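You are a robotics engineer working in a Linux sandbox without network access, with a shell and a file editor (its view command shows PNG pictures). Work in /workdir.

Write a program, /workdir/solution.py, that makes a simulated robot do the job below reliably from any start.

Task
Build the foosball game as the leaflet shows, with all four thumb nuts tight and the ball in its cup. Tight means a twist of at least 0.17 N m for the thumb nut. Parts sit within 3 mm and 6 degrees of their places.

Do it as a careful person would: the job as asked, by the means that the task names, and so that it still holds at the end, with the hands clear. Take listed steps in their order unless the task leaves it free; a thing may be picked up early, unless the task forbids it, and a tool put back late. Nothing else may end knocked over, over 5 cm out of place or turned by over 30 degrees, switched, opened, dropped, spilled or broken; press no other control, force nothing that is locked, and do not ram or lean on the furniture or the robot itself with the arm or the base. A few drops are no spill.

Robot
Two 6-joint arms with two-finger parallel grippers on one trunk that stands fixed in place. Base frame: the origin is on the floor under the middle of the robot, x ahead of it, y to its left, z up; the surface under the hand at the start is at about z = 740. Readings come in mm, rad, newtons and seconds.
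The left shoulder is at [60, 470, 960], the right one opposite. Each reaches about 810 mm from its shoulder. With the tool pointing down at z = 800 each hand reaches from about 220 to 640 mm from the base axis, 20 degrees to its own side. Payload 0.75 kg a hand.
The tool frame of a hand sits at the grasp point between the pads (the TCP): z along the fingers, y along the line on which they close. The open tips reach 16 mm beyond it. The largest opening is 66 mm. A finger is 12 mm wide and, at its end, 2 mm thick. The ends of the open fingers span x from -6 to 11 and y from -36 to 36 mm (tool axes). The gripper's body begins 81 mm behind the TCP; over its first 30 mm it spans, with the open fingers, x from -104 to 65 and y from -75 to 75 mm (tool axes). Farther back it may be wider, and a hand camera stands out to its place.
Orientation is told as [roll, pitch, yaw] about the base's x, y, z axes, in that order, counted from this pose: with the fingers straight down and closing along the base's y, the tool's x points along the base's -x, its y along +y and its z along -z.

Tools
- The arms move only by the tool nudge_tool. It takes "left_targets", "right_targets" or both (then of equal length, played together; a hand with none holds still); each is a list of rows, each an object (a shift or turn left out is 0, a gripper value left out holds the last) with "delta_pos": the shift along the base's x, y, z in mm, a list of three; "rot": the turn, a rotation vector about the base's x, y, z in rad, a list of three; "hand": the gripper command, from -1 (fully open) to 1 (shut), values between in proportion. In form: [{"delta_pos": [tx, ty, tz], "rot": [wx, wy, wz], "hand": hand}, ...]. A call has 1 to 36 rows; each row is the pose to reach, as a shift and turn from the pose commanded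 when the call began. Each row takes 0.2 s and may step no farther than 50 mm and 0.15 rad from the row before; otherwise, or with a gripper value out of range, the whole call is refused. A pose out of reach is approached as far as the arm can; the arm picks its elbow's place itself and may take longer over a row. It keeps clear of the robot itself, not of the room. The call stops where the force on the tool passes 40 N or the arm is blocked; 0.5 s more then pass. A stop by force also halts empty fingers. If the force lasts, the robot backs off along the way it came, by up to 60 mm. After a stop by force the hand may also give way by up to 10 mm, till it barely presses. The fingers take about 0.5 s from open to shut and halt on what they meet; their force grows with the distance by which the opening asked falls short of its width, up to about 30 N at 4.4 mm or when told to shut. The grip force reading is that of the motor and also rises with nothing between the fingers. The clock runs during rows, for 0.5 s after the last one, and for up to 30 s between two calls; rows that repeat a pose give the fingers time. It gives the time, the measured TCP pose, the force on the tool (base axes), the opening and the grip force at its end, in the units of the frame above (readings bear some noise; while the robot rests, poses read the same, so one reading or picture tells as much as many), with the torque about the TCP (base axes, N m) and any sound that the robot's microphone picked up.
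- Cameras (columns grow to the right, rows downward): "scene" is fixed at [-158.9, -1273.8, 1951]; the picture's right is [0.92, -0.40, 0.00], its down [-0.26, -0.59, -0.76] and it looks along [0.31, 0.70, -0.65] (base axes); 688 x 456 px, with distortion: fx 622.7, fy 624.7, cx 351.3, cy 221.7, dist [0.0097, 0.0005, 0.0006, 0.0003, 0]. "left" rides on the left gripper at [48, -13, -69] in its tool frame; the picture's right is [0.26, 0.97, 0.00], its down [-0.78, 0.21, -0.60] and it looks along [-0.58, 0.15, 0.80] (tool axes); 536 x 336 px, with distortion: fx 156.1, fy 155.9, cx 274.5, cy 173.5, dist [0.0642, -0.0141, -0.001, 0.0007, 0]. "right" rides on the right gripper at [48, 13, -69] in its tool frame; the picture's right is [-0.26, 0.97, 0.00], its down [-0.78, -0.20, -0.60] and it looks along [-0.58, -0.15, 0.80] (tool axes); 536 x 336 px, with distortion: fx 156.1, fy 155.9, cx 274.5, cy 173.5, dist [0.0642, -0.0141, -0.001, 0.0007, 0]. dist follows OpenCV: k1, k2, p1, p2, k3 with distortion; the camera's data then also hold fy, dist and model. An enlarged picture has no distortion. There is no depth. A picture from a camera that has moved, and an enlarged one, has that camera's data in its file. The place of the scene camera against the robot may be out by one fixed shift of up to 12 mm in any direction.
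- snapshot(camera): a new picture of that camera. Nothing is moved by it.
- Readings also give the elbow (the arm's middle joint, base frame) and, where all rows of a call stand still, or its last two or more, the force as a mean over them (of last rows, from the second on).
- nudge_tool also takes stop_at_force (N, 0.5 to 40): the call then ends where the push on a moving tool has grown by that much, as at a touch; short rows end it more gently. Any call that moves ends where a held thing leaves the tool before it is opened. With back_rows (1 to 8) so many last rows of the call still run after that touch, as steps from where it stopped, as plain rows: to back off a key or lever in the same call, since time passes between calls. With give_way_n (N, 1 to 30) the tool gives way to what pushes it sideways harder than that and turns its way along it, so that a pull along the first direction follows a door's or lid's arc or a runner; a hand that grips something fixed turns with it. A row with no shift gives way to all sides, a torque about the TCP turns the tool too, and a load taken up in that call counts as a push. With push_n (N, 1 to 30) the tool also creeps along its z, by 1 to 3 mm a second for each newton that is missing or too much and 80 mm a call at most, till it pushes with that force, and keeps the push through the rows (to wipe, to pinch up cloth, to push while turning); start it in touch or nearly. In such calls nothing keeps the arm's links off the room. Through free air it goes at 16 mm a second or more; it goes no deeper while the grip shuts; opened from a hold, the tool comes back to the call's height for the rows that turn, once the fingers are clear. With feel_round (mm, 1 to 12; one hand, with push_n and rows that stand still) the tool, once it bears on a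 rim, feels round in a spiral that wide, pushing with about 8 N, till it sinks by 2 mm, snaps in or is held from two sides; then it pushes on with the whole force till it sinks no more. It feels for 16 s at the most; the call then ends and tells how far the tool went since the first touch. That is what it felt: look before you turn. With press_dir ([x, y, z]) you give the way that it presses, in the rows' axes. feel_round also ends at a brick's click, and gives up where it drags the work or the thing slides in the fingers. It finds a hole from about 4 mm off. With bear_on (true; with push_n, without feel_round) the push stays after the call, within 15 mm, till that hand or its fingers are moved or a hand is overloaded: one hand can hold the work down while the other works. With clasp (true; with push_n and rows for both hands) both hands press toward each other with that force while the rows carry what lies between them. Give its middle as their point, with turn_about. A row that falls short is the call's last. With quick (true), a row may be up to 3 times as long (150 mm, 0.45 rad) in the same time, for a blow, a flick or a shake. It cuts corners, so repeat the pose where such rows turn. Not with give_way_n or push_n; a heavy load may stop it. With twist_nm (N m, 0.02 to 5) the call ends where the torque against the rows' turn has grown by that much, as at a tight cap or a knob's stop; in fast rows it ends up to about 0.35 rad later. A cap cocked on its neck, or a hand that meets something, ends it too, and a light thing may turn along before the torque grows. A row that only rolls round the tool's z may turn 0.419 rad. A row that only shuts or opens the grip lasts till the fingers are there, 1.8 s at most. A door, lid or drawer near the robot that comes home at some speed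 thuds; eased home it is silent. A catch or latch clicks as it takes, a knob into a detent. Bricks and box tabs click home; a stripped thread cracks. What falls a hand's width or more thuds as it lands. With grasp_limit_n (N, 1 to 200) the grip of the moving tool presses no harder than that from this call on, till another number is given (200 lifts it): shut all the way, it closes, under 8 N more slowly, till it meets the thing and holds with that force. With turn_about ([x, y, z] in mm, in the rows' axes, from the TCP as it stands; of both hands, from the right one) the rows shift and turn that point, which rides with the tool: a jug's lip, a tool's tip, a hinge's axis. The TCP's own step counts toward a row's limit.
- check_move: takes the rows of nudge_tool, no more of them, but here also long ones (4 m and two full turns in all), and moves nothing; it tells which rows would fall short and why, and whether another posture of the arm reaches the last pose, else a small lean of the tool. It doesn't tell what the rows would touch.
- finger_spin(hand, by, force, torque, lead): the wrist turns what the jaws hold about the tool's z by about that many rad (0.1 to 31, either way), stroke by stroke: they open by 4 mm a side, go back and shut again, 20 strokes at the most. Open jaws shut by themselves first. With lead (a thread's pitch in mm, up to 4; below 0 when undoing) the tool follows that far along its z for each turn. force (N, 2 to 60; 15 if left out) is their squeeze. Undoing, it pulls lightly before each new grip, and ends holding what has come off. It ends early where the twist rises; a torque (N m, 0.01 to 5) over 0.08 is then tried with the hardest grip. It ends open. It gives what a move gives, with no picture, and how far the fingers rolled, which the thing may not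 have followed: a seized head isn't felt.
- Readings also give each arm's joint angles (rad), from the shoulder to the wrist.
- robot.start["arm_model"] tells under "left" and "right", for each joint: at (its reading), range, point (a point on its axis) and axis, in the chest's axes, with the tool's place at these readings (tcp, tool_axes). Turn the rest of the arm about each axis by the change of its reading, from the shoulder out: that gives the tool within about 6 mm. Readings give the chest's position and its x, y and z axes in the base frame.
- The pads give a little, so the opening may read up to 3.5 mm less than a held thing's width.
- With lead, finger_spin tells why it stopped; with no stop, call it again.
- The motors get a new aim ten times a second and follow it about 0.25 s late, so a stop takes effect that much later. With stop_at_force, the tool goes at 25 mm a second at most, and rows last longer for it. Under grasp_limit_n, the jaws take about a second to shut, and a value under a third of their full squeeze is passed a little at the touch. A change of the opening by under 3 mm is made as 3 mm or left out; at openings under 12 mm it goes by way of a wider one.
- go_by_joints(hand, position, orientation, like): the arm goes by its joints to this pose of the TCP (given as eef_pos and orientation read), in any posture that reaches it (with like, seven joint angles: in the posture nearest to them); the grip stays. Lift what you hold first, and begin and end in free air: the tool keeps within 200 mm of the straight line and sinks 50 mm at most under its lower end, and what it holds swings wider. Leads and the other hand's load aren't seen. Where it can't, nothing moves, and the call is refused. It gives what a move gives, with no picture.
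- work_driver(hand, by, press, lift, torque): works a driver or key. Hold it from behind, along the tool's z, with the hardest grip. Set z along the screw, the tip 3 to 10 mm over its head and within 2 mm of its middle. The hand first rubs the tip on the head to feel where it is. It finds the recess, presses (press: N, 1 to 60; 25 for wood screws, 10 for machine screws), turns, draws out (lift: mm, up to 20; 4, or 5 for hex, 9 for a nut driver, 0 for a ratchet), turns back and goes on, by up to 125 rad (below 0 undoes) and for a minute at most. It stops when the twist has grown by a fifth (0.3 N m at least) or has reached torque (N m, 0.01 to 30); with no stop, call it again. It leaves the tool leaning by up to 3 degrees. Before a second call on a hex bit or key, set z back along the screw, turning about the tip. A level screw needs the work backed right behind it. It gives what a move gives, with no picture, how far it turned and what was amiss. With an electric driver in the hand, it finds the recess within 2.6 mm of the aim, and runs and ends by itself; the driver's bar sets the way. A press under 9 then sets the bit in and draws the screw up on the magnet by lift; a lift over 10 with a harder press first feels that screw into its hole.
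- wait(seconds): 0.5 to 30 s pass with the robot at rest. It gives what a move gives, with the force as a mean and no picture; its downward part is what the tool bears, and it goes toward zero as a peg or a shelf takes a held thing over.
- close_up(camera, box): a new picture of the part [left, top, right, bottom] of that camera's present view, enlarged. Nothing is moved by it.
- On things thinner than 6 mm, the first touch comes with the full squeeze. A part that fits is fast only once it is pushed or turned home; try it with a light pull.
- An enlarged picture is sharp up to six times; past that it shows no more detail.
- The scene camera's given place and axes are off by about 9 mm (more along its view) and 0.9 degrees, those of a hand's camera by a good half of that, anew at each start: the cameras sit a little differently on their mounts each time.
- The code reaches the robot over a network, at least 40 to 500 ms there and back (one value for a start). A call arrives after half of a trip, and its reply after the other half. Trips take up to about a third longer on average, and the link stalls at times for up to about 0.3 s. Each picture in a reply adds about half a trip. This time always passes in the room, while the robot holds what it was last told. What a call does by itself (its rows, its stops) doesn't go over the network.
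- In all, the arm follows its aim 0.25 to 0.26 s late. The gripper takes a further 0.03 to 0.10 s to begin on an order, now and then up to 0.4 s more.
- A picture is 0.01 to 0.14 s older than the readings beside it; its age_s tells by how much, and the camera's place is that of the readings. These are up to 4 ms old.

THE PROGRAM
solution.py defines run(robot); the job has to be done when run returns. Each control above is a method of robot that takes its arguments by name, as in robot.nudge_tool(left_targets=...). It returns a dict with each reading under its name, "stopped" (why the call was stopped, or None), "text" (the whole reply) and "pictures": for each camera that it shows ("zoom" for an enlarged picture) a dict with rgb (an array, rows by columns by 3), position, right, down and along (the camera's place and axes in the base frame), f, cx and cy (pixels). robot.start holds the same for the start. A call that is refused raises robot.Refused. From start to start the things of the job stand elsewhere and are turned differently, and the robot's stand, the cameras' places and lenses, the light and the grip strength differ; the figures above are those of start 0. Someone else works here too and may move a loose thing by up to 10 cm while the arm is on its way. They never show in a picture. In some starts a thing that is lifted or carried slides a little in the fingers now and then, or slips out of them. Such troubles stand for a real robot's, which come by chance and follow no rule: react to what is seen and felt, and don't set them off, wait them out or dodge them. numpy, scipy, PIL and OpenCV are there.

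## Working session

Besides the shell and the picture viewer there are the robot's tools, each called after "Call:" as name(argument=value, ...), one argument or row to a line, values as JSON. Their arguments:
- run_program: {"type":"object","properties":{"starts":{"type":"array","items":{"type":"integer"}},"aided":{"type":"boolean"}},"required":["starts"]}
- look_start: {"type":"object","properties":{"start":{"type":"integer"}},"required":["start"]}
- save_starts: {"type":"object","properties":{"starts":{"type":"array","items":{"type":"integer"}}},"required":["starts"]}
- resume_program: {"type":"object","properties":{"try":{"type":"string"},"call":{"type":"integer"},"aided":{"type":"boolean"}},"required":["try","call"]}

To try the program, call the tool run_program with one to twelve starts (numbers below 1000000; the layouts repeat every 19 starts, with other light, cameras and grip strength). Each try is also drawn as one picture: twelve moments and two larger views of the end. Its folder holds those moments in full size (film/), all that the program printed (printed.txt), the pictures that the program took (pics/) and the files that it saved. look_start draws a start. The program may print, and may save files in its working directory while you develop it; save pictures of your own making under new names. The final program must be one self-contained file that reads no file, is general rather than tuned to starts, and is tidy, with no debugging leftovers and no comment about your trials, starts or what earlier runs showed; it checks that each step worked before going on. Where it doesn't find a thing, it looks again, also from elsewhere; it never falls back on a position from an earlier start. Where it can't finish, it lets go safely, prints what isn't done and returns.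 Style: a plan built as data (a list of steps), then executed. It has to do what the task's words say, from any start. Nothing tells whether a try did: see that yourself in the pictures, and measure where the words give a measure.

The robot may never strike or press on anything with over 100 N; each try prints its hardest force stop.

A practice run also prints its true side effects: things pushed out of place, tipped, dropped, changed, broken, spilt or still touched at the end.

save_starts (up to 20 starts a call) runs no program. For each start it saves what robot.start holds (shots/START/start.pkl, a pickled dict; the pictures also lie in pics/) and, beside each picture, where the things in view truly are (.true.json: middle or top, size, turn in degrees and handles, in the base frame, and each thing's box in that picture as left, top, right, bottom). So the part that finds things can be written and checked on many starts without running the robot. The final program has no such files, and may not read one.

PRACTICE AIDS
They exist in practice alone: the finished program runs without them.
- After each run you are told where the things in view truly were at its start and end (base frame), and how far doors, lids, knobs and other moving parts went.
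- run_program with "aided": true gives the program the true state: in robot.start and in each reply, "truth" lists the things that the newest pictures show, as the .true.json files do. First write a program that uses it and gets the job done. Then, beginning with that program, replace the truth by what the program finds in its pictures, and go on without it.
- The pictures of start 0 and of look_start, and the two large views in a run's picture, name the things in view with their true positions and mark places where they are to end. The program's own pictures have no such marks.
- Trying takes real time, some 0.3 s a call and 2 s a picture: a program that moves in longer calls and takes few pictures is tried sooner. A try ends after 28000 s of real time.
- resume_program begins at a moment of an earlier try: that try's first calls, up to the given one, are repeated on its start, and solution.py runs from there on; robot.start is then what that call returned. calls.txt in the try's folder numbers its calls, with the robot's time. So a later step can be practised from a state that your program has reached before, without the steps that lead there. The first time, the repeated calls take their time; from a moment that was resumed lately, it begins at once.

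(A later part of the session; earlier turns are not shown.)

```bash
cd /workdir && cat src/h_arm.py src/i_calibration.py
```

```text
# ---------------------------------------------------------------- an arm with its camera

OPEN = 66.0
MIRROR = np.diag([1.0, -1.0, 1.0, 1.0])
DEAD_BAND = np.array([0.12, 0.15, 0.13, 0.17, 0.22, 0.16]) * DEG
DROOP, DRAG = 1.5 * DEG, 0.9 * DEG
ROW_SHIFT, ROW_TURN, CALL_ROWS = 48.0, 0.145, 36
WORKING_POSTURE = np.array([0.0, -0.5, 1.0, 0.0, 1.1, 0.0])
ERROR_SIZES = np.r_[[0.3 * DEG] * 3, [1.5] * 3, [2 * DEG] * 6, [1.0 * DEG] * 3, [0.8 * DEG] * 3, [6.0, 6.0, 9.0]]


class Trouble(Exception):
    """Something did not go as planned; the step may be tried again."""


class Arm:
    """Moves one hand in true coordinates.

    The readings are off by `errors`: a twist of the base, six joint offsets, the give of
    three joints under weight, and a twist of the camera on its mount.
    """

    def __init__(self, robot, side):
        self.robot, self.side, self.sign = robot, side, 1 if side == "left" else -1
        self.link = Linkage(robot.start["arm_model"][side], robot.start["chest position"])
        self.lens = {key: value for key, value in robot.start["pictures"][side].items() if key != "rgb"}
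        self.blank = View(robot.start["pictures"][side])
        self.errors, self.error_doubt = np.zeros(len(ERROR_SIZES)), np.diag(ERROR_SIZES ** 2)
        self.slack, self.tint = np.zeros(6), np.zeros(3)
        self.note(robot.start)
        self.aim = self.read.copy()
        self.given_mount = inverse(self.link.tool(self.read)) @ self.blank.pose

    def note(self, reply):
        side = self.side
        tool = pose(reply[f"{side}_eef_pos"], Rotation.from_euler("xyz", reply[f"{side}_orientation"]).as_matrix() @ DOWN)
        self.read = self.link.angles(tool) + self.slack
        self.opening, self.reply, self.just_read = float(reply[f"{side}_opening"]), reply, True
        return reply

    # From readings to true poses and back.

    @property
    def base(self):
        shoulder = pose(self.link.shoulder)
        return moved(shoulder, self.errors[:6]) @ inverse(shoulder)

    @property
    def mount(self):
        return moved(self.given_mount, self.errors[15:])

    def offsets(self, read):
        give = np.zeros(6)
        give[[1, 2, 4]] = self.errors[12:15] * self.link.sag(read)[[1, 2, 4]]
        return self.errors[6:12] + give

    def tool_at(self, read):
        return self.base @ self.link.tool(read + self.offsets(read))

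    @property
    def tool(self):
        return self.tool_at(self.read)

    def reading_for(self, tool):
        angles = self.link.angles(inverse(self.base) @ tool)
        return angles - self.offsets(angles - self.errors[6:12])

    def levers(self, read, point):
        """The twist that each error gives to something at this point that rides on the camera."""
        tool, axes, points = self.link.chain(read + self.offsets(read))
        base, tool = self.base, self.base @ tool

        def hinges(directions, through):
            return np.vstack([directions.T, np.cross(directions, point - through).T])

        def slides(directions):
            return np.vstack([np.zeros((3, 3)), directions.T])

        joints = hinges(axes @ base[:3, :3].T, apply(base, points))
        return np.hstack([hinges(np.eye(3), self.link.shoulder), slides(np.eye(3)), joints,
                          (joints * self.link.sag(read))[:, [1, 2, 4]],
                          hinges(tool[:3, :3].T, (tool @ self.mount)[:3, 3]), slides(tool[:3, :3].T)])

    def doubt(self, point):
        """How far off something at this point may appear in the camera."""
        levers = self.levers(self.read, point)
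        return levers @ self.error_doubt @ levers.T + spread(0.3, 1.2, about=self.tool[:3, 3] - point)

    # Pictures.

    def fingers(self, shape=FINGER_SHADOW):
        return [(shape, flip @ pose(EY * self.opening / 2)) for flip in (np.eye(4), MIRROR)]

    def look(self, points=None):
        """A view from the hand's camera, enlarged on these points."""
        if points is None:
            picture = self.robot.snapshot(camera=self.side)["pictures"][self.side]
        else:
            picture = self.robot.close_up(camera=self.side, box=self.frame(points))["pictures"]["zoom"]
        view = View(picture)
        read = self.link.angles(view.pose @ inverse(self.given_mount))
        if self.just_read:
            self.slack = self.slack + read - self.read
        self.read, self.just_read = read, False
        view.read, view.pose, view.tint = read, self.tool @ self.mount, self.tint
        view.fingers = [(shape, inverse(self.mount) @ place) for shape, place in self.fingers()]
        return view

    def frame(self, points):
        """The box of the camera's picture that holds these points."""
        size = self.blank.size
        local = apply(inverse(self.tool @ self.mount), points)
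        flat = np.clip(local[:, :2] / np.maximum(local[:, 2:], 15), -1.8, 1.8)
        squares = np.minimum((flat ** 2).sum(1, keepdims=True), 3)
        k1, k2 = np.asarray(self.lens.get("dist", (0, 0)))[:2]
        pixels = np.clip(flat * (1 + k1 * squares + k2 * squares ** 2) * self.blank.f + self.blank.centre, 0, size)
        low, high = pixels.min(0), pixels.max(0)
        half = size / 2 * np.clip(((high - low + 8) / size).max(), 1 / 6, 0.98)
        middle = np.clip((low + high) / 2, half, size - half)
        return [float(v) for v in (*(middle - half), *(middle + half))]

    # Moves.

    def lead(self, read, way):
        """How far the command has to run ahead of joints that move this way."""
        sag = self.link.sag(read)
        return way * (DEAD_BAND + DRAG * np.abs(sag)) - DROOP * sag

    def follow(self, path, opening=None, free=True, **options):
        """Leads the joints through these readings. In free air, what they miss corrects later commands."""
        track = np.vstack([self.read, path])
        ways = np.clip((track[1:] - track[np.maximum(np.arange(len(path)) - 2, 0)]) / (0.04 * DEG), -1, 1)
        self.command([read + self.lead(read, way) for read, way in zip(path, ways)], opening, **options)
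        if free:
            self.aim += np.where(np.abs(ways[-1]) == 1, 0.4, 0) * (self.read - path[-1])

    def command(self, aims, opening=None, **options):
        rows = []
        for before, after in zip([self.aim] + aims, aims):
            step = difference(self.link.tool(after), self.link.tool(before))
            count = int(max(norm(step[:3]) / ROW_TURN, norm(step[3:]) / ROW_SHIFT) * 1.03) + 1
            rows += [before + (after - before) * (k + 1) / count for k in range(count)]
        for first in range(0, len(rows), CALL_ROWS):
            chunk, origin = rows[first:first + CALL_ROWS], self.link.tool(self.aim)
            steps = [difference(self.link.tool(aim), origin) for aim in chunk]
            targets = [{"delta_pos": step[3:].tolist(), "rot": step[:3].tolist()} for step in steps]
            if opening is not None:
                targets[0]["hand"] = float(np.clip(1 - 2 * opening / OPEN, -1, 1))
            reply = self.note(self.robot.nudge_tool(**{f"{self.side}_targets": targets}, **options))
            self.aim = chunk[-1].copy()
            if reply["stopped"]:
                self.aim = self.read.copy()
                raise Trouble(f"the {self.side} arm was stopped: {reply['stopped']}")

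    def line(self, start, end, step=40.0):
        """Readings along a straight line between two tool poses."""
        twist = difference(end, start)
        count = int(max(norm(twist[3:]) / step, norm(twist[:3]) / min(0.13, step * 0.01))) + 1
        return [self.reading_for(moved(start, twist * (k + 1) / count)) for k in range(count)]

    def arc(self, start, end):
        """Readings along the way on which all joints turn evenly between two tool poses."""
        a, b = self.reading_for(start), self.reading_for(end)
        marks = [self.link.tool(a + (b - a) * share) for share in np.linspace(0, 1, 9)]
        steps = np.array([difference(p, q) for p, q in zip(marks[1:], marks)])
        count = int(8 * max(np.linalg.norm(steps[:, :3], axis=1).max() / 0.135,
                            np.linalg.norm(steps[:, 3:], axis=1).max() / 42)) + 1
        return [a + (b - a) * (k + 1) / count for k in range(count)]

    def glide(self, tool, step=40.0, **options):
        self.follow(self.line(self.tool, tool, step), **options)

    def grip(self, opening, **options):
        self.command([self.aim], opening, **options)

    def sweep(self, tool, **options):
        self.follow(self.arc(self.tool, tool), **options)

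    def relax(self):
        """Takes the strain out of the joints, so that the hand won't spring when it lets go."""
        self.command([self.read + self.lead(self.read, 0)])

    def dip(self, tool, depth=0.0, lift=7.0):
        """Comes down to a pose, and by `depth` beyond it, with every joint from the same side each time."""
        goal = self.reading_for(tool)
        slope = (self.reading_for(shifted(tool, EZ * 5)) - goal) / 5
        side = np.where(slope >= 0, 1.0, -1.0)
        slant = side * np.maximum(np.abs(slope), 0.045 * DEG)
        rise = max(0.0, tool[2, 3] + lift - self.tool[2, 3])
        stages = [(read, side * (np.abs(slope) > 0.01 * DEG)) for read in
                  self.line(self.tool, shifted(self.tool, EZ * rise), 8) * (rise > 0)]
        stages += [(goal + slope * (lift - 7) + slant * 7, side)] * 2
        stages += [(goal + slope * (height - 7) + slant * 7, -side) for height in np.arange(lift - 4, 7, -4)]
        stages += [(goal + slant * height, -side) for height in (4.5, 2.5, 0.9, 0)]
        stages += [(goal - slope * below, -side) for below in np.linspace(0, depth, math.ceil(depth / 1.7) + 1)[1:]]
        self.command([read + self.lead(read, way) for read, way in stages])

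    def roll(self, angle, step, sink=0.0, **options):
        """Turns the wrist alone, in rows of `step`, while the hand sinks a little."""
        origin, count, targets = self.link.tool(self.aim), math.ceil(abs(angle) / step), []
        for share in np.arange(1, count + 1) / count:
            end = shifted(origin @ flat_pose(0, 0, 0, angle * share), -EZ * sink * share)
            change = difference(end, origin)
            targets.append({"delta_pos": change[3:].tolist(), "rot": change[:3].tolist()})
        reply = self.note(self.robot.nudge_tool(**{f"{self.side}_targets": targets}, **options))
        self.aim = self.read.copy() if reply["stopped"] else self.link.angles(end)
        return reply

    # Reach.

    def room(self, tools):
        """How well one pose or an array of them can be reached, roughly in mm to spare."""
        return self.link.room(self.link.angles(inverse(self.base) @ tools) - self.offsets(WORKING_POSTURE))

    def within_reach(self, tool, pull=0.0):
        """The pose, drawn toward the shoulder by `pull` and as much more as its reach needs."""
        inward = unit((self.link.shoulder - self.link.wrist(tool)) * [1, 1, 0])
        while norm(self.link.wrist(shifted(tool, inward * pull)) - self.link.shoulder) > self.link.longest and pull < 400:
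            pull += 2
        return shifted(tool, inward * pull)


# ---------------------------------------------------------------- where the hands truly are

STANCES = ((0, 0, 0, 300), (-75, 15, -25, 300), (-150, 0, 20, 250), (0, 30, 0, 330), (75, 15, 25, 300), (150, 0, -20, 250))


def tint_of(view, cabinet):
    """How much the cabinet's colours in a view differ from the usual ones."""
    pixels = grid(np.arange(4, view.size[0] - 4, 6), np.arange(4, view.size[1] - 4, 6))
    _, shown, normal, owner = cast([(CABINET, cabinet)] + view.blockers(), view.eye, view.rays(pixels))
    gaps = view.sample(pixels[None])[0] - LOOKS[shown]
    tops = [(owner == 0) & (normal[:, 2] > 0.7) & (shown == MATERIAL[name]) for name in ("pitch", "wood")]
    return np.mean([np.median(gaps[top], axis=0) if top.any() else np.zeros(3) for top in tops], axis=0)


class Calibration:
    """Finds both arms' errors from sightings of the resting cabinet and of the hands' own fingers."""

    def __init__(self, arms, cabinet):
        self.arms, self.cabinet, self.sightings = arms, cabinet, []
        self.tints = {arm: [] for arm in arms}

    def add(self, arm, view, found, fingers=False):
        offset = arm.tool[:3, 3] - found.pose[:3, 3]
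        floor = spread(0.3, 0.3) if fingers else spread(0.1, 0.4, about=offset)
        weight = np.linalg.inv(np.linalg.inv(found.information + np.eye(6) * 1e-6) + floor)
        self.sightings.append((arm, view.read, inverse(view.pose) @ found.pose, weight, fingers))
        for _ in range(3):
            self.improve()

    def improve(self):
        size = len(ERROR_SIZES)
        prior = np.r_[np.tile(ERROR_SIZES, 2), 1.0, 200.0, 200.0] ** -2
        normal, pull = np.diag(prior), -prior * np.r_[self.arms[0].errors, self.arms[1].errors, 0, 0, 0]
        for arm, read, seen, weight, fingers in self.sightings:
            tool = arm.tool_at(read)
            place = tool @ arm.mount @ seen
            levers, slopes = arm.levers(read, place[:3, 3]), np.zeros((6, len(prior)))
            if fingers:
                levers[:, :15] = 0
            else:
                slopes[2:5, -3:] = -np.eye(3)
            first = size * self.arms.index(arm)
            slopes[:, first:first + size] = levers
            miss = difference(tool if fingers else self.cabinet, place)
            trusted = slopes.T @ weight / (1 + miss @ weight @ miss / 40)
            normal, pull = normal + trusted @ slopes, pull + trusted @ miss
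        doubt = np.linalg.inv(normal)
        change = doubt @ pull
        for index, arm in enumerate(self.arms):
            part = slice(size * index, size * index + size)
            arm.errors, arm.error_doubt = arm.errors + change[part], doubt[part, part]
        self.cabinet = moved(self.cabinet, np.r_[0, 0, change[-3:], 0])
        self.cabinet_doubt = np.zeros((6, 6))
        self.cabinet_doubt[2:5, 2:5] = doubt[-3:, -3:]

    def sight_cabinet(self, arm, extra=0.0):
        view = arm.look(apply(self.cabinet, CABINET.corners))
        doubt = 2 * arm.doubt(self.cabinet[:3, 3]) + extra + (self.cabinet_doubt if self.sightings else 0)
        found = fit([view], CABINET, self.cabinet, doubt)
        record("cabinet", view, [(CABINET, found.pose)], share=found.share)
        if found.share > 0.5 and found.count > 60:
            self.add(arm, view, found)
            self.tints[arm].append(tint_of(view, found.pose))
            arm.tint = np.median(self.tints[arm], axis=0)
        return found

    def sight_fingers(self, arm):
        halves = [apply(place, FINGER.corners) for _, place in arm.fingers()]
        pair = Shape([hull("finger", corners) for corners in halves])
        tips = np.vstack(halves)
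        view = arm.look(apply(arm.tool, tips * [1, 1.15, 0] + EZ * np.where(tips[:, 2:] > 0, 30, -12)))
        view.fingers = []
        levers = arm.levers(arm.read, arm.tool[:3, 3])[:, 15:]
        found = fit([view], pair, arm.tool, 2 * levers @ arm.error_doubt[15:, 15:] @ levers.T + spread(0.3, 0.7))
        record("fingers", view, [(pair, found.pose)], share=found.share)
        if found.share > 0.35:
            self.add(arm, view, found, fingers=True)
        return found

    def stance(self, arm, roll, lean, side, distance):
        """A pose from which the camera faces the cabinet; it leans farther where the reach demands."""
        target = apply(self.cabinet, EZ * 50)
        target = target + 50 * unit((arm.link.shoulder - target) * [1, 1, 0])
        x, y, _ = target - arm.link.shoulder
        ahead = arm.mount[:3, 3] + distance * unit([-0.32, 0.05 * arm.sign, 0.95])
        for tilt in range(lean, 62, 4):
            rotation = turn(EZ * math.atan2(y, x)) @ turn(EX * side * DEG) @ turn(-EY * tilt * DEG) @ turn(EZ * roll * DEG) @ DOWN
            tool = pose(target - rotation @ ahead, rotation)
            if arm.room(tool) > 15:
                return tool
        return None

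    def measure(self, arm):
        """Looks at the cabinet from several stances, then at the fingers; tells whether that was enough."""
        before = len(self.sightings)
        for tool in filter(lambda t: t is not None, (self.stance(arm, *stance) for stance in STANCES)):
            arm.sweep(tool)
            self.sight_cabinet(arm, 0.0 if self.sightings else spread((0, 0, 3), (15, 15, 0)))
        for opening in (OPEN, 25.0):
            arm.grip(opening)
            self.sight_fingers(arm)
        arm.grip(OPEN)
        fingers = [sighting[-1] for sighting in self.sightings[before:]]
        return any(fingers) and fingers.count(False) >= 4
```

```bash
cd /workdir && cat src/j_table.py src/k_legs.py src/l_station.py
```

```text
# ---------------------------------------------------------------- what stands where

CELL, MAP_ORIGIN, MAP_SIZE = 2.0, np.array([60.0, -800.0]), np.array([480, 800])
MARGINS = (0, 2, 4, 8, 16)
STAND_FRONT, STAND_TOP = 175.0, 825.0


@functools.lru_cache(maxsize=80)
def stamp(shape, packed_pose):
    """The cells of the map under a body, and its heights there."""
    place = np.frombuffer(packed_pose).reshape(4, 4)
    corners = (apply(place, shape.corners)[:, :2] - MAP_ORIGIN) / CELL
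    low = np.clip(corners.min(0).astype(int), 0, MAP_SIZE - 1)
    high = np.clip(corners.max(0).astype(int) + 2, low + 1, MAP_SIZE)
    heights = from_above(shape, place, grid(*map(np.arange, low, high)) * CELL + MAP_ORIGIN)[0]
    return tuple(map(slice, low, high)), heights.reshape(high - low).astype(np.float32)


class Relief:
    """The height of the highest thing over each spot; in further layers, within the MARGINS of it."""

    def __init__(self, bodies, edge=0.0):
        heights = np.full(MAP_SIZE, TABLE, np.float32)
        xs = MAP_ORIGIN[0] + CELL * np.arange(MAP_SIZE[0])
        heights[xs < edge], heights[xs < STAND_FRONT] = 0, STAND_TOP
        for shape, place in bodies:
            cells, tops = stamp(shape, place.tobytes())
            heights[cells] = np.maximum(heights[cells], tops)
        discs = (cv2.getStructuringElement(cv2.MORPH_ELLIPSE, (2 * int(margin / CELL) + 1,) * 2) for margin in MARGINS)
        self.layers = [cv2.dilate(heights, disc) for disc in discs]

    def under(self, points, margin=0):
        x, y = np.moveaxis(np.clip((points[..., :2] - MAP_ORIGIN) / CELL + 0.5, 0, MAP_SIZE - 1).astype(int), -1, 0)
        return self.layers[MARGINS.index(margin)][x, y]

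    def gap(self, points, margin=0):
        """How high the lowest of each set of points is over what lies under it."""
        return (points[..., 2] - self.under(points, margin)).min(-1)


class Table:
    """All that is known to be on the table."""

    def __init__(self, cabinet):
        self.cabinet, self.edge = Thing(FRAME, cabinet), STAND_FRONT
        self.fixtures, self.loose, self.seated = [], [], {}

    @property
    def assembly(self):
        return [self.cabinet, *self.seated.values()]

    def bodies(self, *without):
        return [thing.body for thing in self.assembly + self.fixtures + self.loose if thing not in without]

    def relief(self, *without):
        return Relief(self.bodies(*without), self.edge)

    def inside(self):
        """The loose things that lie in or on the cabinet."""
        local = inverse(self.cabinet.pose)
        return [t for t in self.loose if (np.abs(apply(local, t.middle) - (0, 0, 100)) < (147, 85, 75)).all()]

    def move_cabinet(self, place):
        change = place @ inverse(self.cabinet.pose)
        for thing in self.assembly + self.inside():
            thing.pose = change @ thing.pose


# ---------------------------------------------------------------- the gripper's bulk

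def finger_points():
    """Points on both shut fingers, tips first."""
    points = []
    for z in (16, 12, 7, 0, -8, -18, -30, -44, -60, -76):
        share = min((16 - z) / 60, 1)
        xs = np.linspace(-2.5 - 20 * share, 8 + 14 * share, 3 + int(3 * share))
        points += [(x, s * (0.1 + y), z) for x in xs for y in (4.7 * share, 1.7 + 23.3 * share) for s in SIDES]
    return np.array(points)


FINGER_POINTS, TIP_POINTS = finger_points(), 12
BODY_POINTS = np.vstack([
    grid(np.linspace(-25, 25, 4), np.linspace(-75, 75, 10), [-75]), grid((38, 52, 66), (-36, -12, 12, 36), (-65, -92)),
    grid(np.linspace(-110, -50, 5), (-25, 0, 25), [-89]), grid([-110], (-25, 0, 25), (-112, -135)),
    grid((-40, 0, 40), (-40, 0, 40), (-135, -180, -230))])
PAD = np.array([2.7, 0.0, 16.0])


def carried(tools, points):
    """Points in the tool's frame (one set, or a set for each), at each of these tool poses."""
    return points @ np.swapaxes(tools[..., :3, :3], -1, -2) + tools[..., None, :3, 3]


def opened(openings):
    return FINGER_POINTS + np.sign(FINGER_POINTS * EY) * np.asarray(openings, float)[..., None, None] / 2


def snags(relief, tools, openings):
    """What it costs that the gripper comes near other things at these poses; inf where it would strike them."""
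    fingers = carried(tools, opened(openings))
    cost = sum(price * (relief.gap(fingers, margin) < 0.3) for margin, price in ((0, 8), (2, 1.8), (4, 0.6), (8, 0.25)))
    strikes = (relief.gap(fingers[:, :TIP_POINTS]) < 0.3) | (relief.gap(fingers) < -14)
    return np.where(strikes | (relief.gap(carried(tools, BODY_POINTS), 8) < 2), np.inf, cost)


def route(arm, goal, relief, load=np.zeros((0, 3))):
    """Readings along a way to a tool pose: straight up, across no higher than needed, and straight down."""
    start, bulk = arm.tool, np.vstack([opened(OPEN)[::3], opened(0)[:TIP_POINTS], BODY_POINTS, load])

    def column(tool, level, pull):
        heights = np.linspace(0, max(0.0, level - tool[2, 3]), int(max(0.0, level - tool[2, 3]) / 25) + 2)
        return [arm.within_reach(shifted(tool, EZ * h), pull * (h == heights[-1])) for h in heights[1:]]

    for pull, rise in itertools.product((0, 90), range(0, 260, 25)):
        level = min(start[2, 3], goal[2, 3]) + rise
        up, down = column(start, level, pull), column(goal, level, pull)
        across = arm.arc(up[-1], down[-1])
        tools = [up[-1]] + [arm.tool_at(read) for read in across]
        tools = np.array(tools + [between(a, b, 0.5) for a, b in zip(tools, tools[1:])])
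        if relief.gap(carried(tools, bulk), 16).min() > 16:
            return [arm.reading_for(tool) for tool in up] + across + [arm.reading_for(tool) for tool in down[-2::-1] + [goal]]
    raise Trouble(f"there is no free way for the {arm.side} arm")


def viewpoint(arm, points, distance, directions, relief, bodies=()):
    """The best tool pose from which the camera sees these points along one of the directions, or None.

    Earlier directions are preferred. The fingers hide the lower part of the picture.
    """
    target, best = points.mean(0), (np.inf, None)
    for rank, direction in enumerate(unit(directions)):
        eye = target - distance * direction
        rays = unit(points - eye)
        hidden = (cast(bodies, eye, rays)[0] < np.linalg.norm(points - eye, axis=1) - 25).mean()
        cameras = pose(eye, swing(EZ, direction)) @ spins(24) @ pose(rotation=turn(-EX * 30 * DEG))
        tools = cameras @ inverse(arm.mount)
        x, y, z = np.moveaxis(rays @ cameras[:, :3, :3], -1, 0)
        missed = ((np.abs(x) > 1.6 * z) | (y < -1.07 * z) | (y > -0.2 * z)).mean(1)
        swung = np.abs(arm.link.angles(tools)[:, 5] - arm.read[5])
        costs = 0.1 * rank + 3 * missed + 3 * hidden + 0.02 * swung
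        bulk = carried(tools, np.vstack([opened(OPEN), BODY_POINTS]))
        costs[(arm.room(tools) < 4) | (relief.gap(bulk, 16) < 20)] = np.inf
        if costs.min() < best[0]:
            best = costs.min(), tools[costs.argmin()]
    return best[1]


# ---------------------------------------------------------------- choosing grasps

STEEPEST, STEEPEST_RIGHTING = 37 * DEG, 46 * DEG
RELAY_COST = 3.0


class Grasps:
    """Tool poses in a thing's frame, with the width between the fingers and a cost for each."""

    def __init__(self, tools, widths, costs):
        self.tools, self.widths, self.costs = np.array(tools), np.array(widths, float), np.array(costs, float)


@functools.lru_cache(maxsize=None)
def grasps_of(kind):
    rows = []
    for (point, line, width, cost), side, angle in itertools.product(kind.grips, SIDES, range(0, 360, 9)):
        upright = -unit(EZ - line * line[2]) if abs(line[2]) < 0.999 else EY
        fingers = turn(line * angle * DEG) @ upright
        rotation = np.column_stack([np.cross(side * line, fingers), side * line, fingers])
        if (kind.rests @ fingers).min() > -math.cos(STEEPEST_RIGHTING) and kind is not BALL:
            continue
        for beyond, extra in ((8.0, 0.0), (4.5, 0.3)):
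            tool = pose(point - rotation @ (PAD - EZ * beyond), rotation)
            points = apply(tool, np.vstack([opened(width + 3), BODY_POINTS]))
            if kind.shape.clearance(points, 2).min() > 0.5:
                rows.append((tool, width, cost + extra))
    return Grasps(*zip(*rows))


class Ends:
    """For each grasp, the best of some poses of a thing: its cost, the pose, and the opening to use there."""

    def __init__(self, arm, grasps, poses, costs, relief, wanted=True, steepest=STEEPEST):
        upright = -np.einsum("pk,gk->pg", poses[:, 2, :3], grasps.tools[:, :3, 2])
        place, grasp = np.nonzero((upright > math.cos(steepest)) & wanted)
        tools = poses[place] @ grasps.tools[grasp]
        cost = np.broadcast_to(costs, len(poses))[place] + 0.8 * (np.arccos(upright[place, grasp].clip(0, 1)) / (25 * DEG)) ** 2
        if arm:
            room = np.minimum(arm.room(tools), arm.room(pose(EZ * 30) @ tools) + 3)
            cost = np.where(room > 0, cost + np.maximum(0, 1 - room / 14), np.inf)
        keep = np.isfinite(cost)
        place, grasp, tools, cost = place[keep], grasp[keep], tools[keep], cost[keep]
        openings = np.minimum(grasps.widths[grasp] + [[11.0], [5.0]], OPEN)
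        near = np.array([snags(relief, tools, openings[0]), snags(relief, tools, openings[1]) + 0.7])
        cost, opening = cost + near.min(0), np.choose(near.argmin(0), openings)
        self.all = grasp, tools, cost
        order = np.argsort(-cost)
        self.cost, self.opening = np.full(len(grasps.tools), np.inf), np.zeros(len(grasps.tools))
        self.pose = np.zeros_like(grasps.tools)
        self.cost[grasp[order]], self.opening[grasp[order]], self.pose[grasp[order]] = cost[order], opening[order], poses[place[order]]

    @property
    def possible(self):
        return np.isfinite(self.cost)


class Leg:
    """One arm takes a thing with one grasp and puts it down: in its seat if `last`, else on the way."""

    def __init__(self, arm, thing, pick, drop, last, extra=0.0):
        grasps = grasps_of(thing.kind)
        costs = grasps.costs + pick.cost + drop.cost
        k = costs.argmin()
        self.arm, self.thing, self.last, self.cost = arm, thing, last, costs[k] + extra
        self.grasp, self.width = grasps.tools[k], grasps.widths[k]
        self.start, self.end, self.openings = pick.pose[k], drop.pose[k], (pick.opening[k], drop.opening[k])


def seatings(kind, place):
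    """The poses in which a thing may go into its seat, and their costs."""
    poses = (place @ kind.twins[:, None] @ kind.rolls).reshape(-1, 4, 4)
    return poses, 6 * (1 - poses[:, 2, 2])


@functools.lru_cache(maxsize=None)
def footprint(kind, rest):
    """Points under a resting thing: where it needs support, and where it needs room."""
    corners = apply(kind.resting(kind.rests[rest]), kind.shape.corners)[:, :2]
    low, high = corners.min(0), corners.max(0)
    middle, half = (low + high) / 2, (high - low) / 2
    return [np.pad(grid(*(np.linspace(m - h, m + h, int(h / 3) + 2) for m, h in zip(middle, size))), ((0, 0), (0, 1)))
            for size in (0.75 * half, half + 4)]


def spots(kind, rest, relief, preference, count):
    """Level places with room for a thing, the most preferred first, as poses of the support and costs."""
    places = grid(np.arange(200, 720, 7.0), np.arange(-560, 561, 7.0))
    chance = np.random.default_rng(0)
    places = places[np.argsort(preference(places) + chance.uniform(0, 45, len(places)))[:6000]]
    frames = spins(24)[chance.integers(24, size=len(places))]
    frames[:, :2, 3] = places
    support, room = (carried(frames, points) for points in footprint(kind, rest))
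    level, around = relief.under(support), relief.under(room, 2)
    frames[:, 2, 3] = level.max(1)
    good = (np.ptp(level, axis=1) < 1.5) & (around.max(1) < level.max(1) + 1.5) & (around.min(1) > TABLE - 5)
    good &= np.isin(np.rint((level.max(1) - TABLE) / 10), (0, 1, 3, 9))
    narrow = np.ptp(around, axis=1) > 3
    return list(zip(frames[good], 2.5 * narrow[good]))[:count]


def leanings(kind, rest, righting):
    """Poses in which a thing may be let go so that it comes to this rest, and their costs."""
    tilts = [np.zeros(3)] + [s * axis * angle * DEG for s in SIDES for axis in (EX, EY) for angle in (12, 24)] * righting
    poses = np.array([kind.resting(turn(tilt) @ kind.rests[rest]) for tilt in tilts])
    return (kind.twins[:, None] @ poses).reshape(-1, 4, 4), np.tile([norm(tilt) / (8 * DEG) for tilt in tilts], len(kind.twins))


def plan_leg(arms, thing, seat, relief, avoid=()):
    """The cheapest next leg that brings a thing to its seat (a pose), or nearer to it; or None.

    Grasps like those in `avoid` have failed before.
    """
    kind, grasps = thing.kind, grasps_of(thing.kind)
    righting = thing.pose[2, 2] < 0.8
    steepest = STEEPEST_RIGHTING if righting else STEEPEST
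    picks = {arm: Ends(arm, grasps, thing.pose @ kind.twins, 0.0, relief, steepest=steepest) for arm in arms}
    for pick, failed in itertools.product(picks.values(), avoid):
        pick.cost += 2.0 * (np.abs(pick.pose @ grasps.tools - failed)[:, :3] < (0.3, 0.3, 0.3, 8)).all((1, 2))
    drops = {arm: Ends(arm, grasps, *seatings(kind, seat), relief) for arm in arms}
    legs = [Leg(arm, thing, picks[arm], drops[arm], True) for arm in arms]
    pairs = itertools.product((a for a in arms if picks[a].possible.any()), (a for a in arms if drops[a].possible.any()))
    for (first, second), rest in itertools.product(pairs, range(len(kind.rests))):
        if min(leg.cost for leg in legs) < RELAY_COST + 1.5:
            break
        if rest and kind.rests[rest][2] < thing.pose[2, 2] + 0.5:
            continue

        def preference(places):
            stretch = sum(np.maximum(np.linalg.norm(places - arm.link.shoulder[:2], axis=1) - 530, 0) for arm in (first, second))
            return stretch + 0.1 * np.linalg.norm(places - thing.middle[:2], axis=1)

        poses, costs = leanings(kind, rest, righting)
        for spot, narrow in spots(kind, rest, relief, preference, 25 if righting else 70):
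            drop = Ends(first, grasps, spot @ poses, costs, relief, picks[first].possible, steepest)
            if drop.possible.any():
                again = Ends(second, grasps, spot @ kind.resting(kind.rests[rest]) @ kind.twins, 0.0, relief, drops[second].possible)
                onward = min(Leg(second, thing, again, drops[second], True).cost, 10 + 3 * rest if righting else np.inf)
                legs.append(Leg(first, thing, picks[first], drop, False, RELAY_COST + narrow + onward))
    best = min(legs, key=lambda leg: leg.cost)
    return best if np.isfinite(best.cost) else None


# ---------------------------------------------------------------- where the cabinet should stand
#
# The arms don't reach every seat where the cabinet first stands, so a hand draws it by a stud or pin.
# A station is the cabinet's centre, as a complex number, and its yaw.

TOW_STEP, TOW_REACH, TOW_RADIUS = 15.0, 655.0, 150.0
NUT_GRIP = 17.5


def flat(points):
    return points[..., 0] + 1j * points[..., 1]


def station_of(place):
    return np.array([flat(place[:3, 3])]), np.array([yaw_of(place)])


def towed(centres, yaws, pins, shifts):
    """The stations after pins are drawn by small shifts: the cabinet trails behind them on its feet."""
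    levers = pins * np.exp(1j * yaws)
    turned = yaws + (levers.conjugate() * shifts).imag / (TOW_RADIUS ** 2 + np.abs(levers) ** 2)
    return centres + levers + shifts - pins * np.exp(1j * turned), turned


@functools.lru_cache(maxsize=None)
def ways_into(step):
    """The grasps, tool poses in the cabinet's frame and costs with which a step's thing can be seated."""
    frame = flat_pose(500, 0, TABLE)
    there = [(s.kind.shape, frame @ s.seat) for s in PLAN if s.stage <= step.stage and s is not step]
    grasps = grasps_of(step.kind)
    grasp, tools, costs = Ends(None, grasps, *seatings(step.kind, frame @ step.release), Relief([(CABINET, frame)] + there)).all
    good = np.isfinite(costs)
    return grasp[good], inverse(frame) @ tools[good], (costs + grasps.costs[grasp])[good]


class Need:
    """What one piece of work costs at each station. Its options are (arm, wrists in the cabinet's frame, costs)."""

    def __init__(self, options):
        self.options = []
        for arm, wrists, costs in options:
            order = np.argsort(costs)
            kept = order[np.unique(np.rint(wrists[order, :2] / 22), axis=0, return_index=True)[1]]
            kept = kept[costs[kept] < costs.min() + 7]
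            self.options.append((arm.link, wrists[kept], costs[kept]))

    @classmethod
    def to_seat(cls, step, arms, table):
        grasp, tools, costs = ways_into(step)
        kind, options = step.kind, []
        relay = np.full(len(grasps_of(kind).tools), RELAY_COST + (2 if kind.shape.reach < 100 else 7))
        scenes = [(thing.pose @ kind.twins, table.relief(thing)) for thing in table.loose if thing.kind is kind]
        for arm in arms:
            picks = np.min([relay] + [Ends(arm, grasps_of(kind), poses, 0.0, relief).cost for poses, relief in scenes], axis=0)
            options.append((arm, arm.link.wrist(tools) + EZ * 27, costs + picks[grasp]))
        return cls(options)

    @classmethod
    def to_tighten(cls, step, arms):
        return cls([(arm, step.seat[None, :3, 3] + EZ * (NUT_GRIP + arm.link.hand), np.zeros(1)) for arm in arms])

    def cost(self, centres, yaws):
        best = np.full(len(centres), np.inf)
        for link, wrists, costs in self.options:
            across = np.abs(centres[:, None] + np.exp(1j * yaws)[:, None] * flat(wrists) - flat(link.shoulder))
            spare = link.longest - np.hypot(across, TABLE + wrists[:, 2] - link.shoulder[2])
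            best = np.minimum(best, (costs + np.interp(spare, (-400, -3, 3, 18), (100, 25, 1.2, 0))).min(1))
        return best


class Hazards:
    """What it costs that the cabinet, with its rods, comes near other things or near the table's edge."""

    SIDE = np.r_[np.linspace(-147, 147, 25) + 85j, 147 + 1j * np.linspace(-85, 85, 14), 174 + 1j * np.linspace(-33, 33, 6),
                 160 + 33j, 160 - 33j]
    FOOT = np.array([147 + 85j, 122 + 85j, 147 + 60j, 122 + 60j])
    OUTLINES = ((5, np.r_[FOOT, -FOOT, FOOT.conj(), -FOOT.conj()]), (13, np.r_[SIDE, -SIDE]), (50, np.array([-10, 10]) - 112j),
                (63, flat(grid((-105, 35), (-160, -140, -120))) * np.array([[1], [-1]])))

    def __init__(self, table):
        heights = table.relief(*table.assembly, *table.inside()).layers[0]
        self.edge, self.maps = table.edge, []
        for level, _ in self.OUTLINES:
            clear = (heights < TABLE + level).astype(np.uint8)
            outside, inside = (CELL * cv2.distanceTransform(mask, cv2.DIST_L2, 5) for mask in (clear, 1 - clear))
            self.maps.append(5 * np.exp(-outside / 4) + inside)

    def cost(self, centres, yaws):
        turns, worst = np.exp(1j * yaws)[:, None], []
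        for (_, outline), prices in zip(self.OUTLINES, self.maps):
            cells = (centres[:, None] + turns * outline.ravel() - flat(MAP_ORIGIN)) / CELL + (0.5 + 0.5j)
            worst.append(prices[cells.real.astype(int).clip(0, MAP_SIZE[0] - 1), cells.imag.astype(int).clip(0, MAP_SIZE[1] - 1)].max(1))
        foot = centres.real - 134.5 * np.abs(np.cos(yaws)) - 72.5 * np.abs(np.sin(yaws))
        return np.max(worst, axis=0) + np.interp(foot - self.edge, (-100, 0, 8, 20), (200, 5, 0.6, 0))


def plan_tow(table, arms, needs, towing=False, held=None):
    """The first pull (pin, shift) of the best series of pulls, or None if the cabinet best stays.

    The first of the needs has to be met; for the others it could be moved again. `held` is a pin in the hand.
    """
    def burden(centres, yaws):
        later = [np.interp(need.cost(centres, yaws), (0, 7, 25, 100), (0, 7, 8, 16)) for need in needs[1:]]
        return 2 * needs[0].cost(centres, yaws) + sum(later) + 2 * hazards.cost(centres, yaws)

    hazards = Hazards(table)
    tops = apply(table.cabinet.pose, PINS)
    free = np.nonzero(table.relief().under(tops) < tops[:, 2] + 1)[0]
    moves = [(pin, TOW_STEP * np.exp(1j * heading * DEG)) for pin in free for heading in range(0, 360, 30)]
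    centres, yaws = station_of(table.cabinet.pose)
    spent, firsts, seen = np.array([0.0 if towing else 3.0]), None, {}
    best = burden(centres, yaws)[0] - 0.3, None
    for _ in range(10 if moves else 0):
        pins, shifts = (np.tile(column, len(centres)) for column in zip(*moves))
        centres, yaws, spent = (np.repeat(v, len(moves)) for v in (centres, yaws, spent))
        spent = spent + (1.0 if firsts is not None else 1.0 * (pins != held))
        begin, reached = centres + flat(PINS[pins]) * np.exp(1j * yaws), []
        for count in range(1, 7):
            centres, yaws = towed(centres, yaws, flat(PINS[pins]), shifts)
            stretch = np.min([np.maximum(np.abs(begin - flat(arm.link.shoulder)),
                                         np.abs(begin + count * shifts - flat(arm.link.shoulder))) for arm in arms], axis=0)
            spent = spent + 0.1 + hazards.cost(centres, yaws) + np.where(stretch > TOW_REACH, 1e3, 0)
            first = np.c_[pins, count * shifts] if firsts is None else np.repeat(firsts, len(moves), 0)
            reached.append((centres, yaws, spent, first))
        centres, yaws, spent, firsts = map(np.concatenate, zip(*reached))
        cells = np.rint(np.c_[centres.real / 9, centres.imag / 9, yaws / (4 * DEG)]) @ (1, 1e3, 1e6)
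        order = np.argsort(spent)
        order = order[spent[order] < min(best[0], 1e3)]
        kept = np.array([k for k in order[np.unique(cells[order], return_index=True)[1]] if spent[k] < seen.get(cells[k], 1e3)], int)
        if not len(kept):
            break
        seen.update(zip(cells[kept], spent[kept]))
        totals = spent[kept] + burden(centres[kept], yaws[kept])
        kept = kept[np.argsort(totals)[:120]]
        centres, yaws, spent, firsts = centres[kept], yaws[kept], spent[kept], firsts[kept]
        if totals.min() < best[0]:
            best = totals.min(), (int(firsts[0, 0].real), firsts[0, 1])
            record("tow", None, total=best[0], spent=spent[0], goal=(centres[0], yaws[0]))
    return best[1]
```

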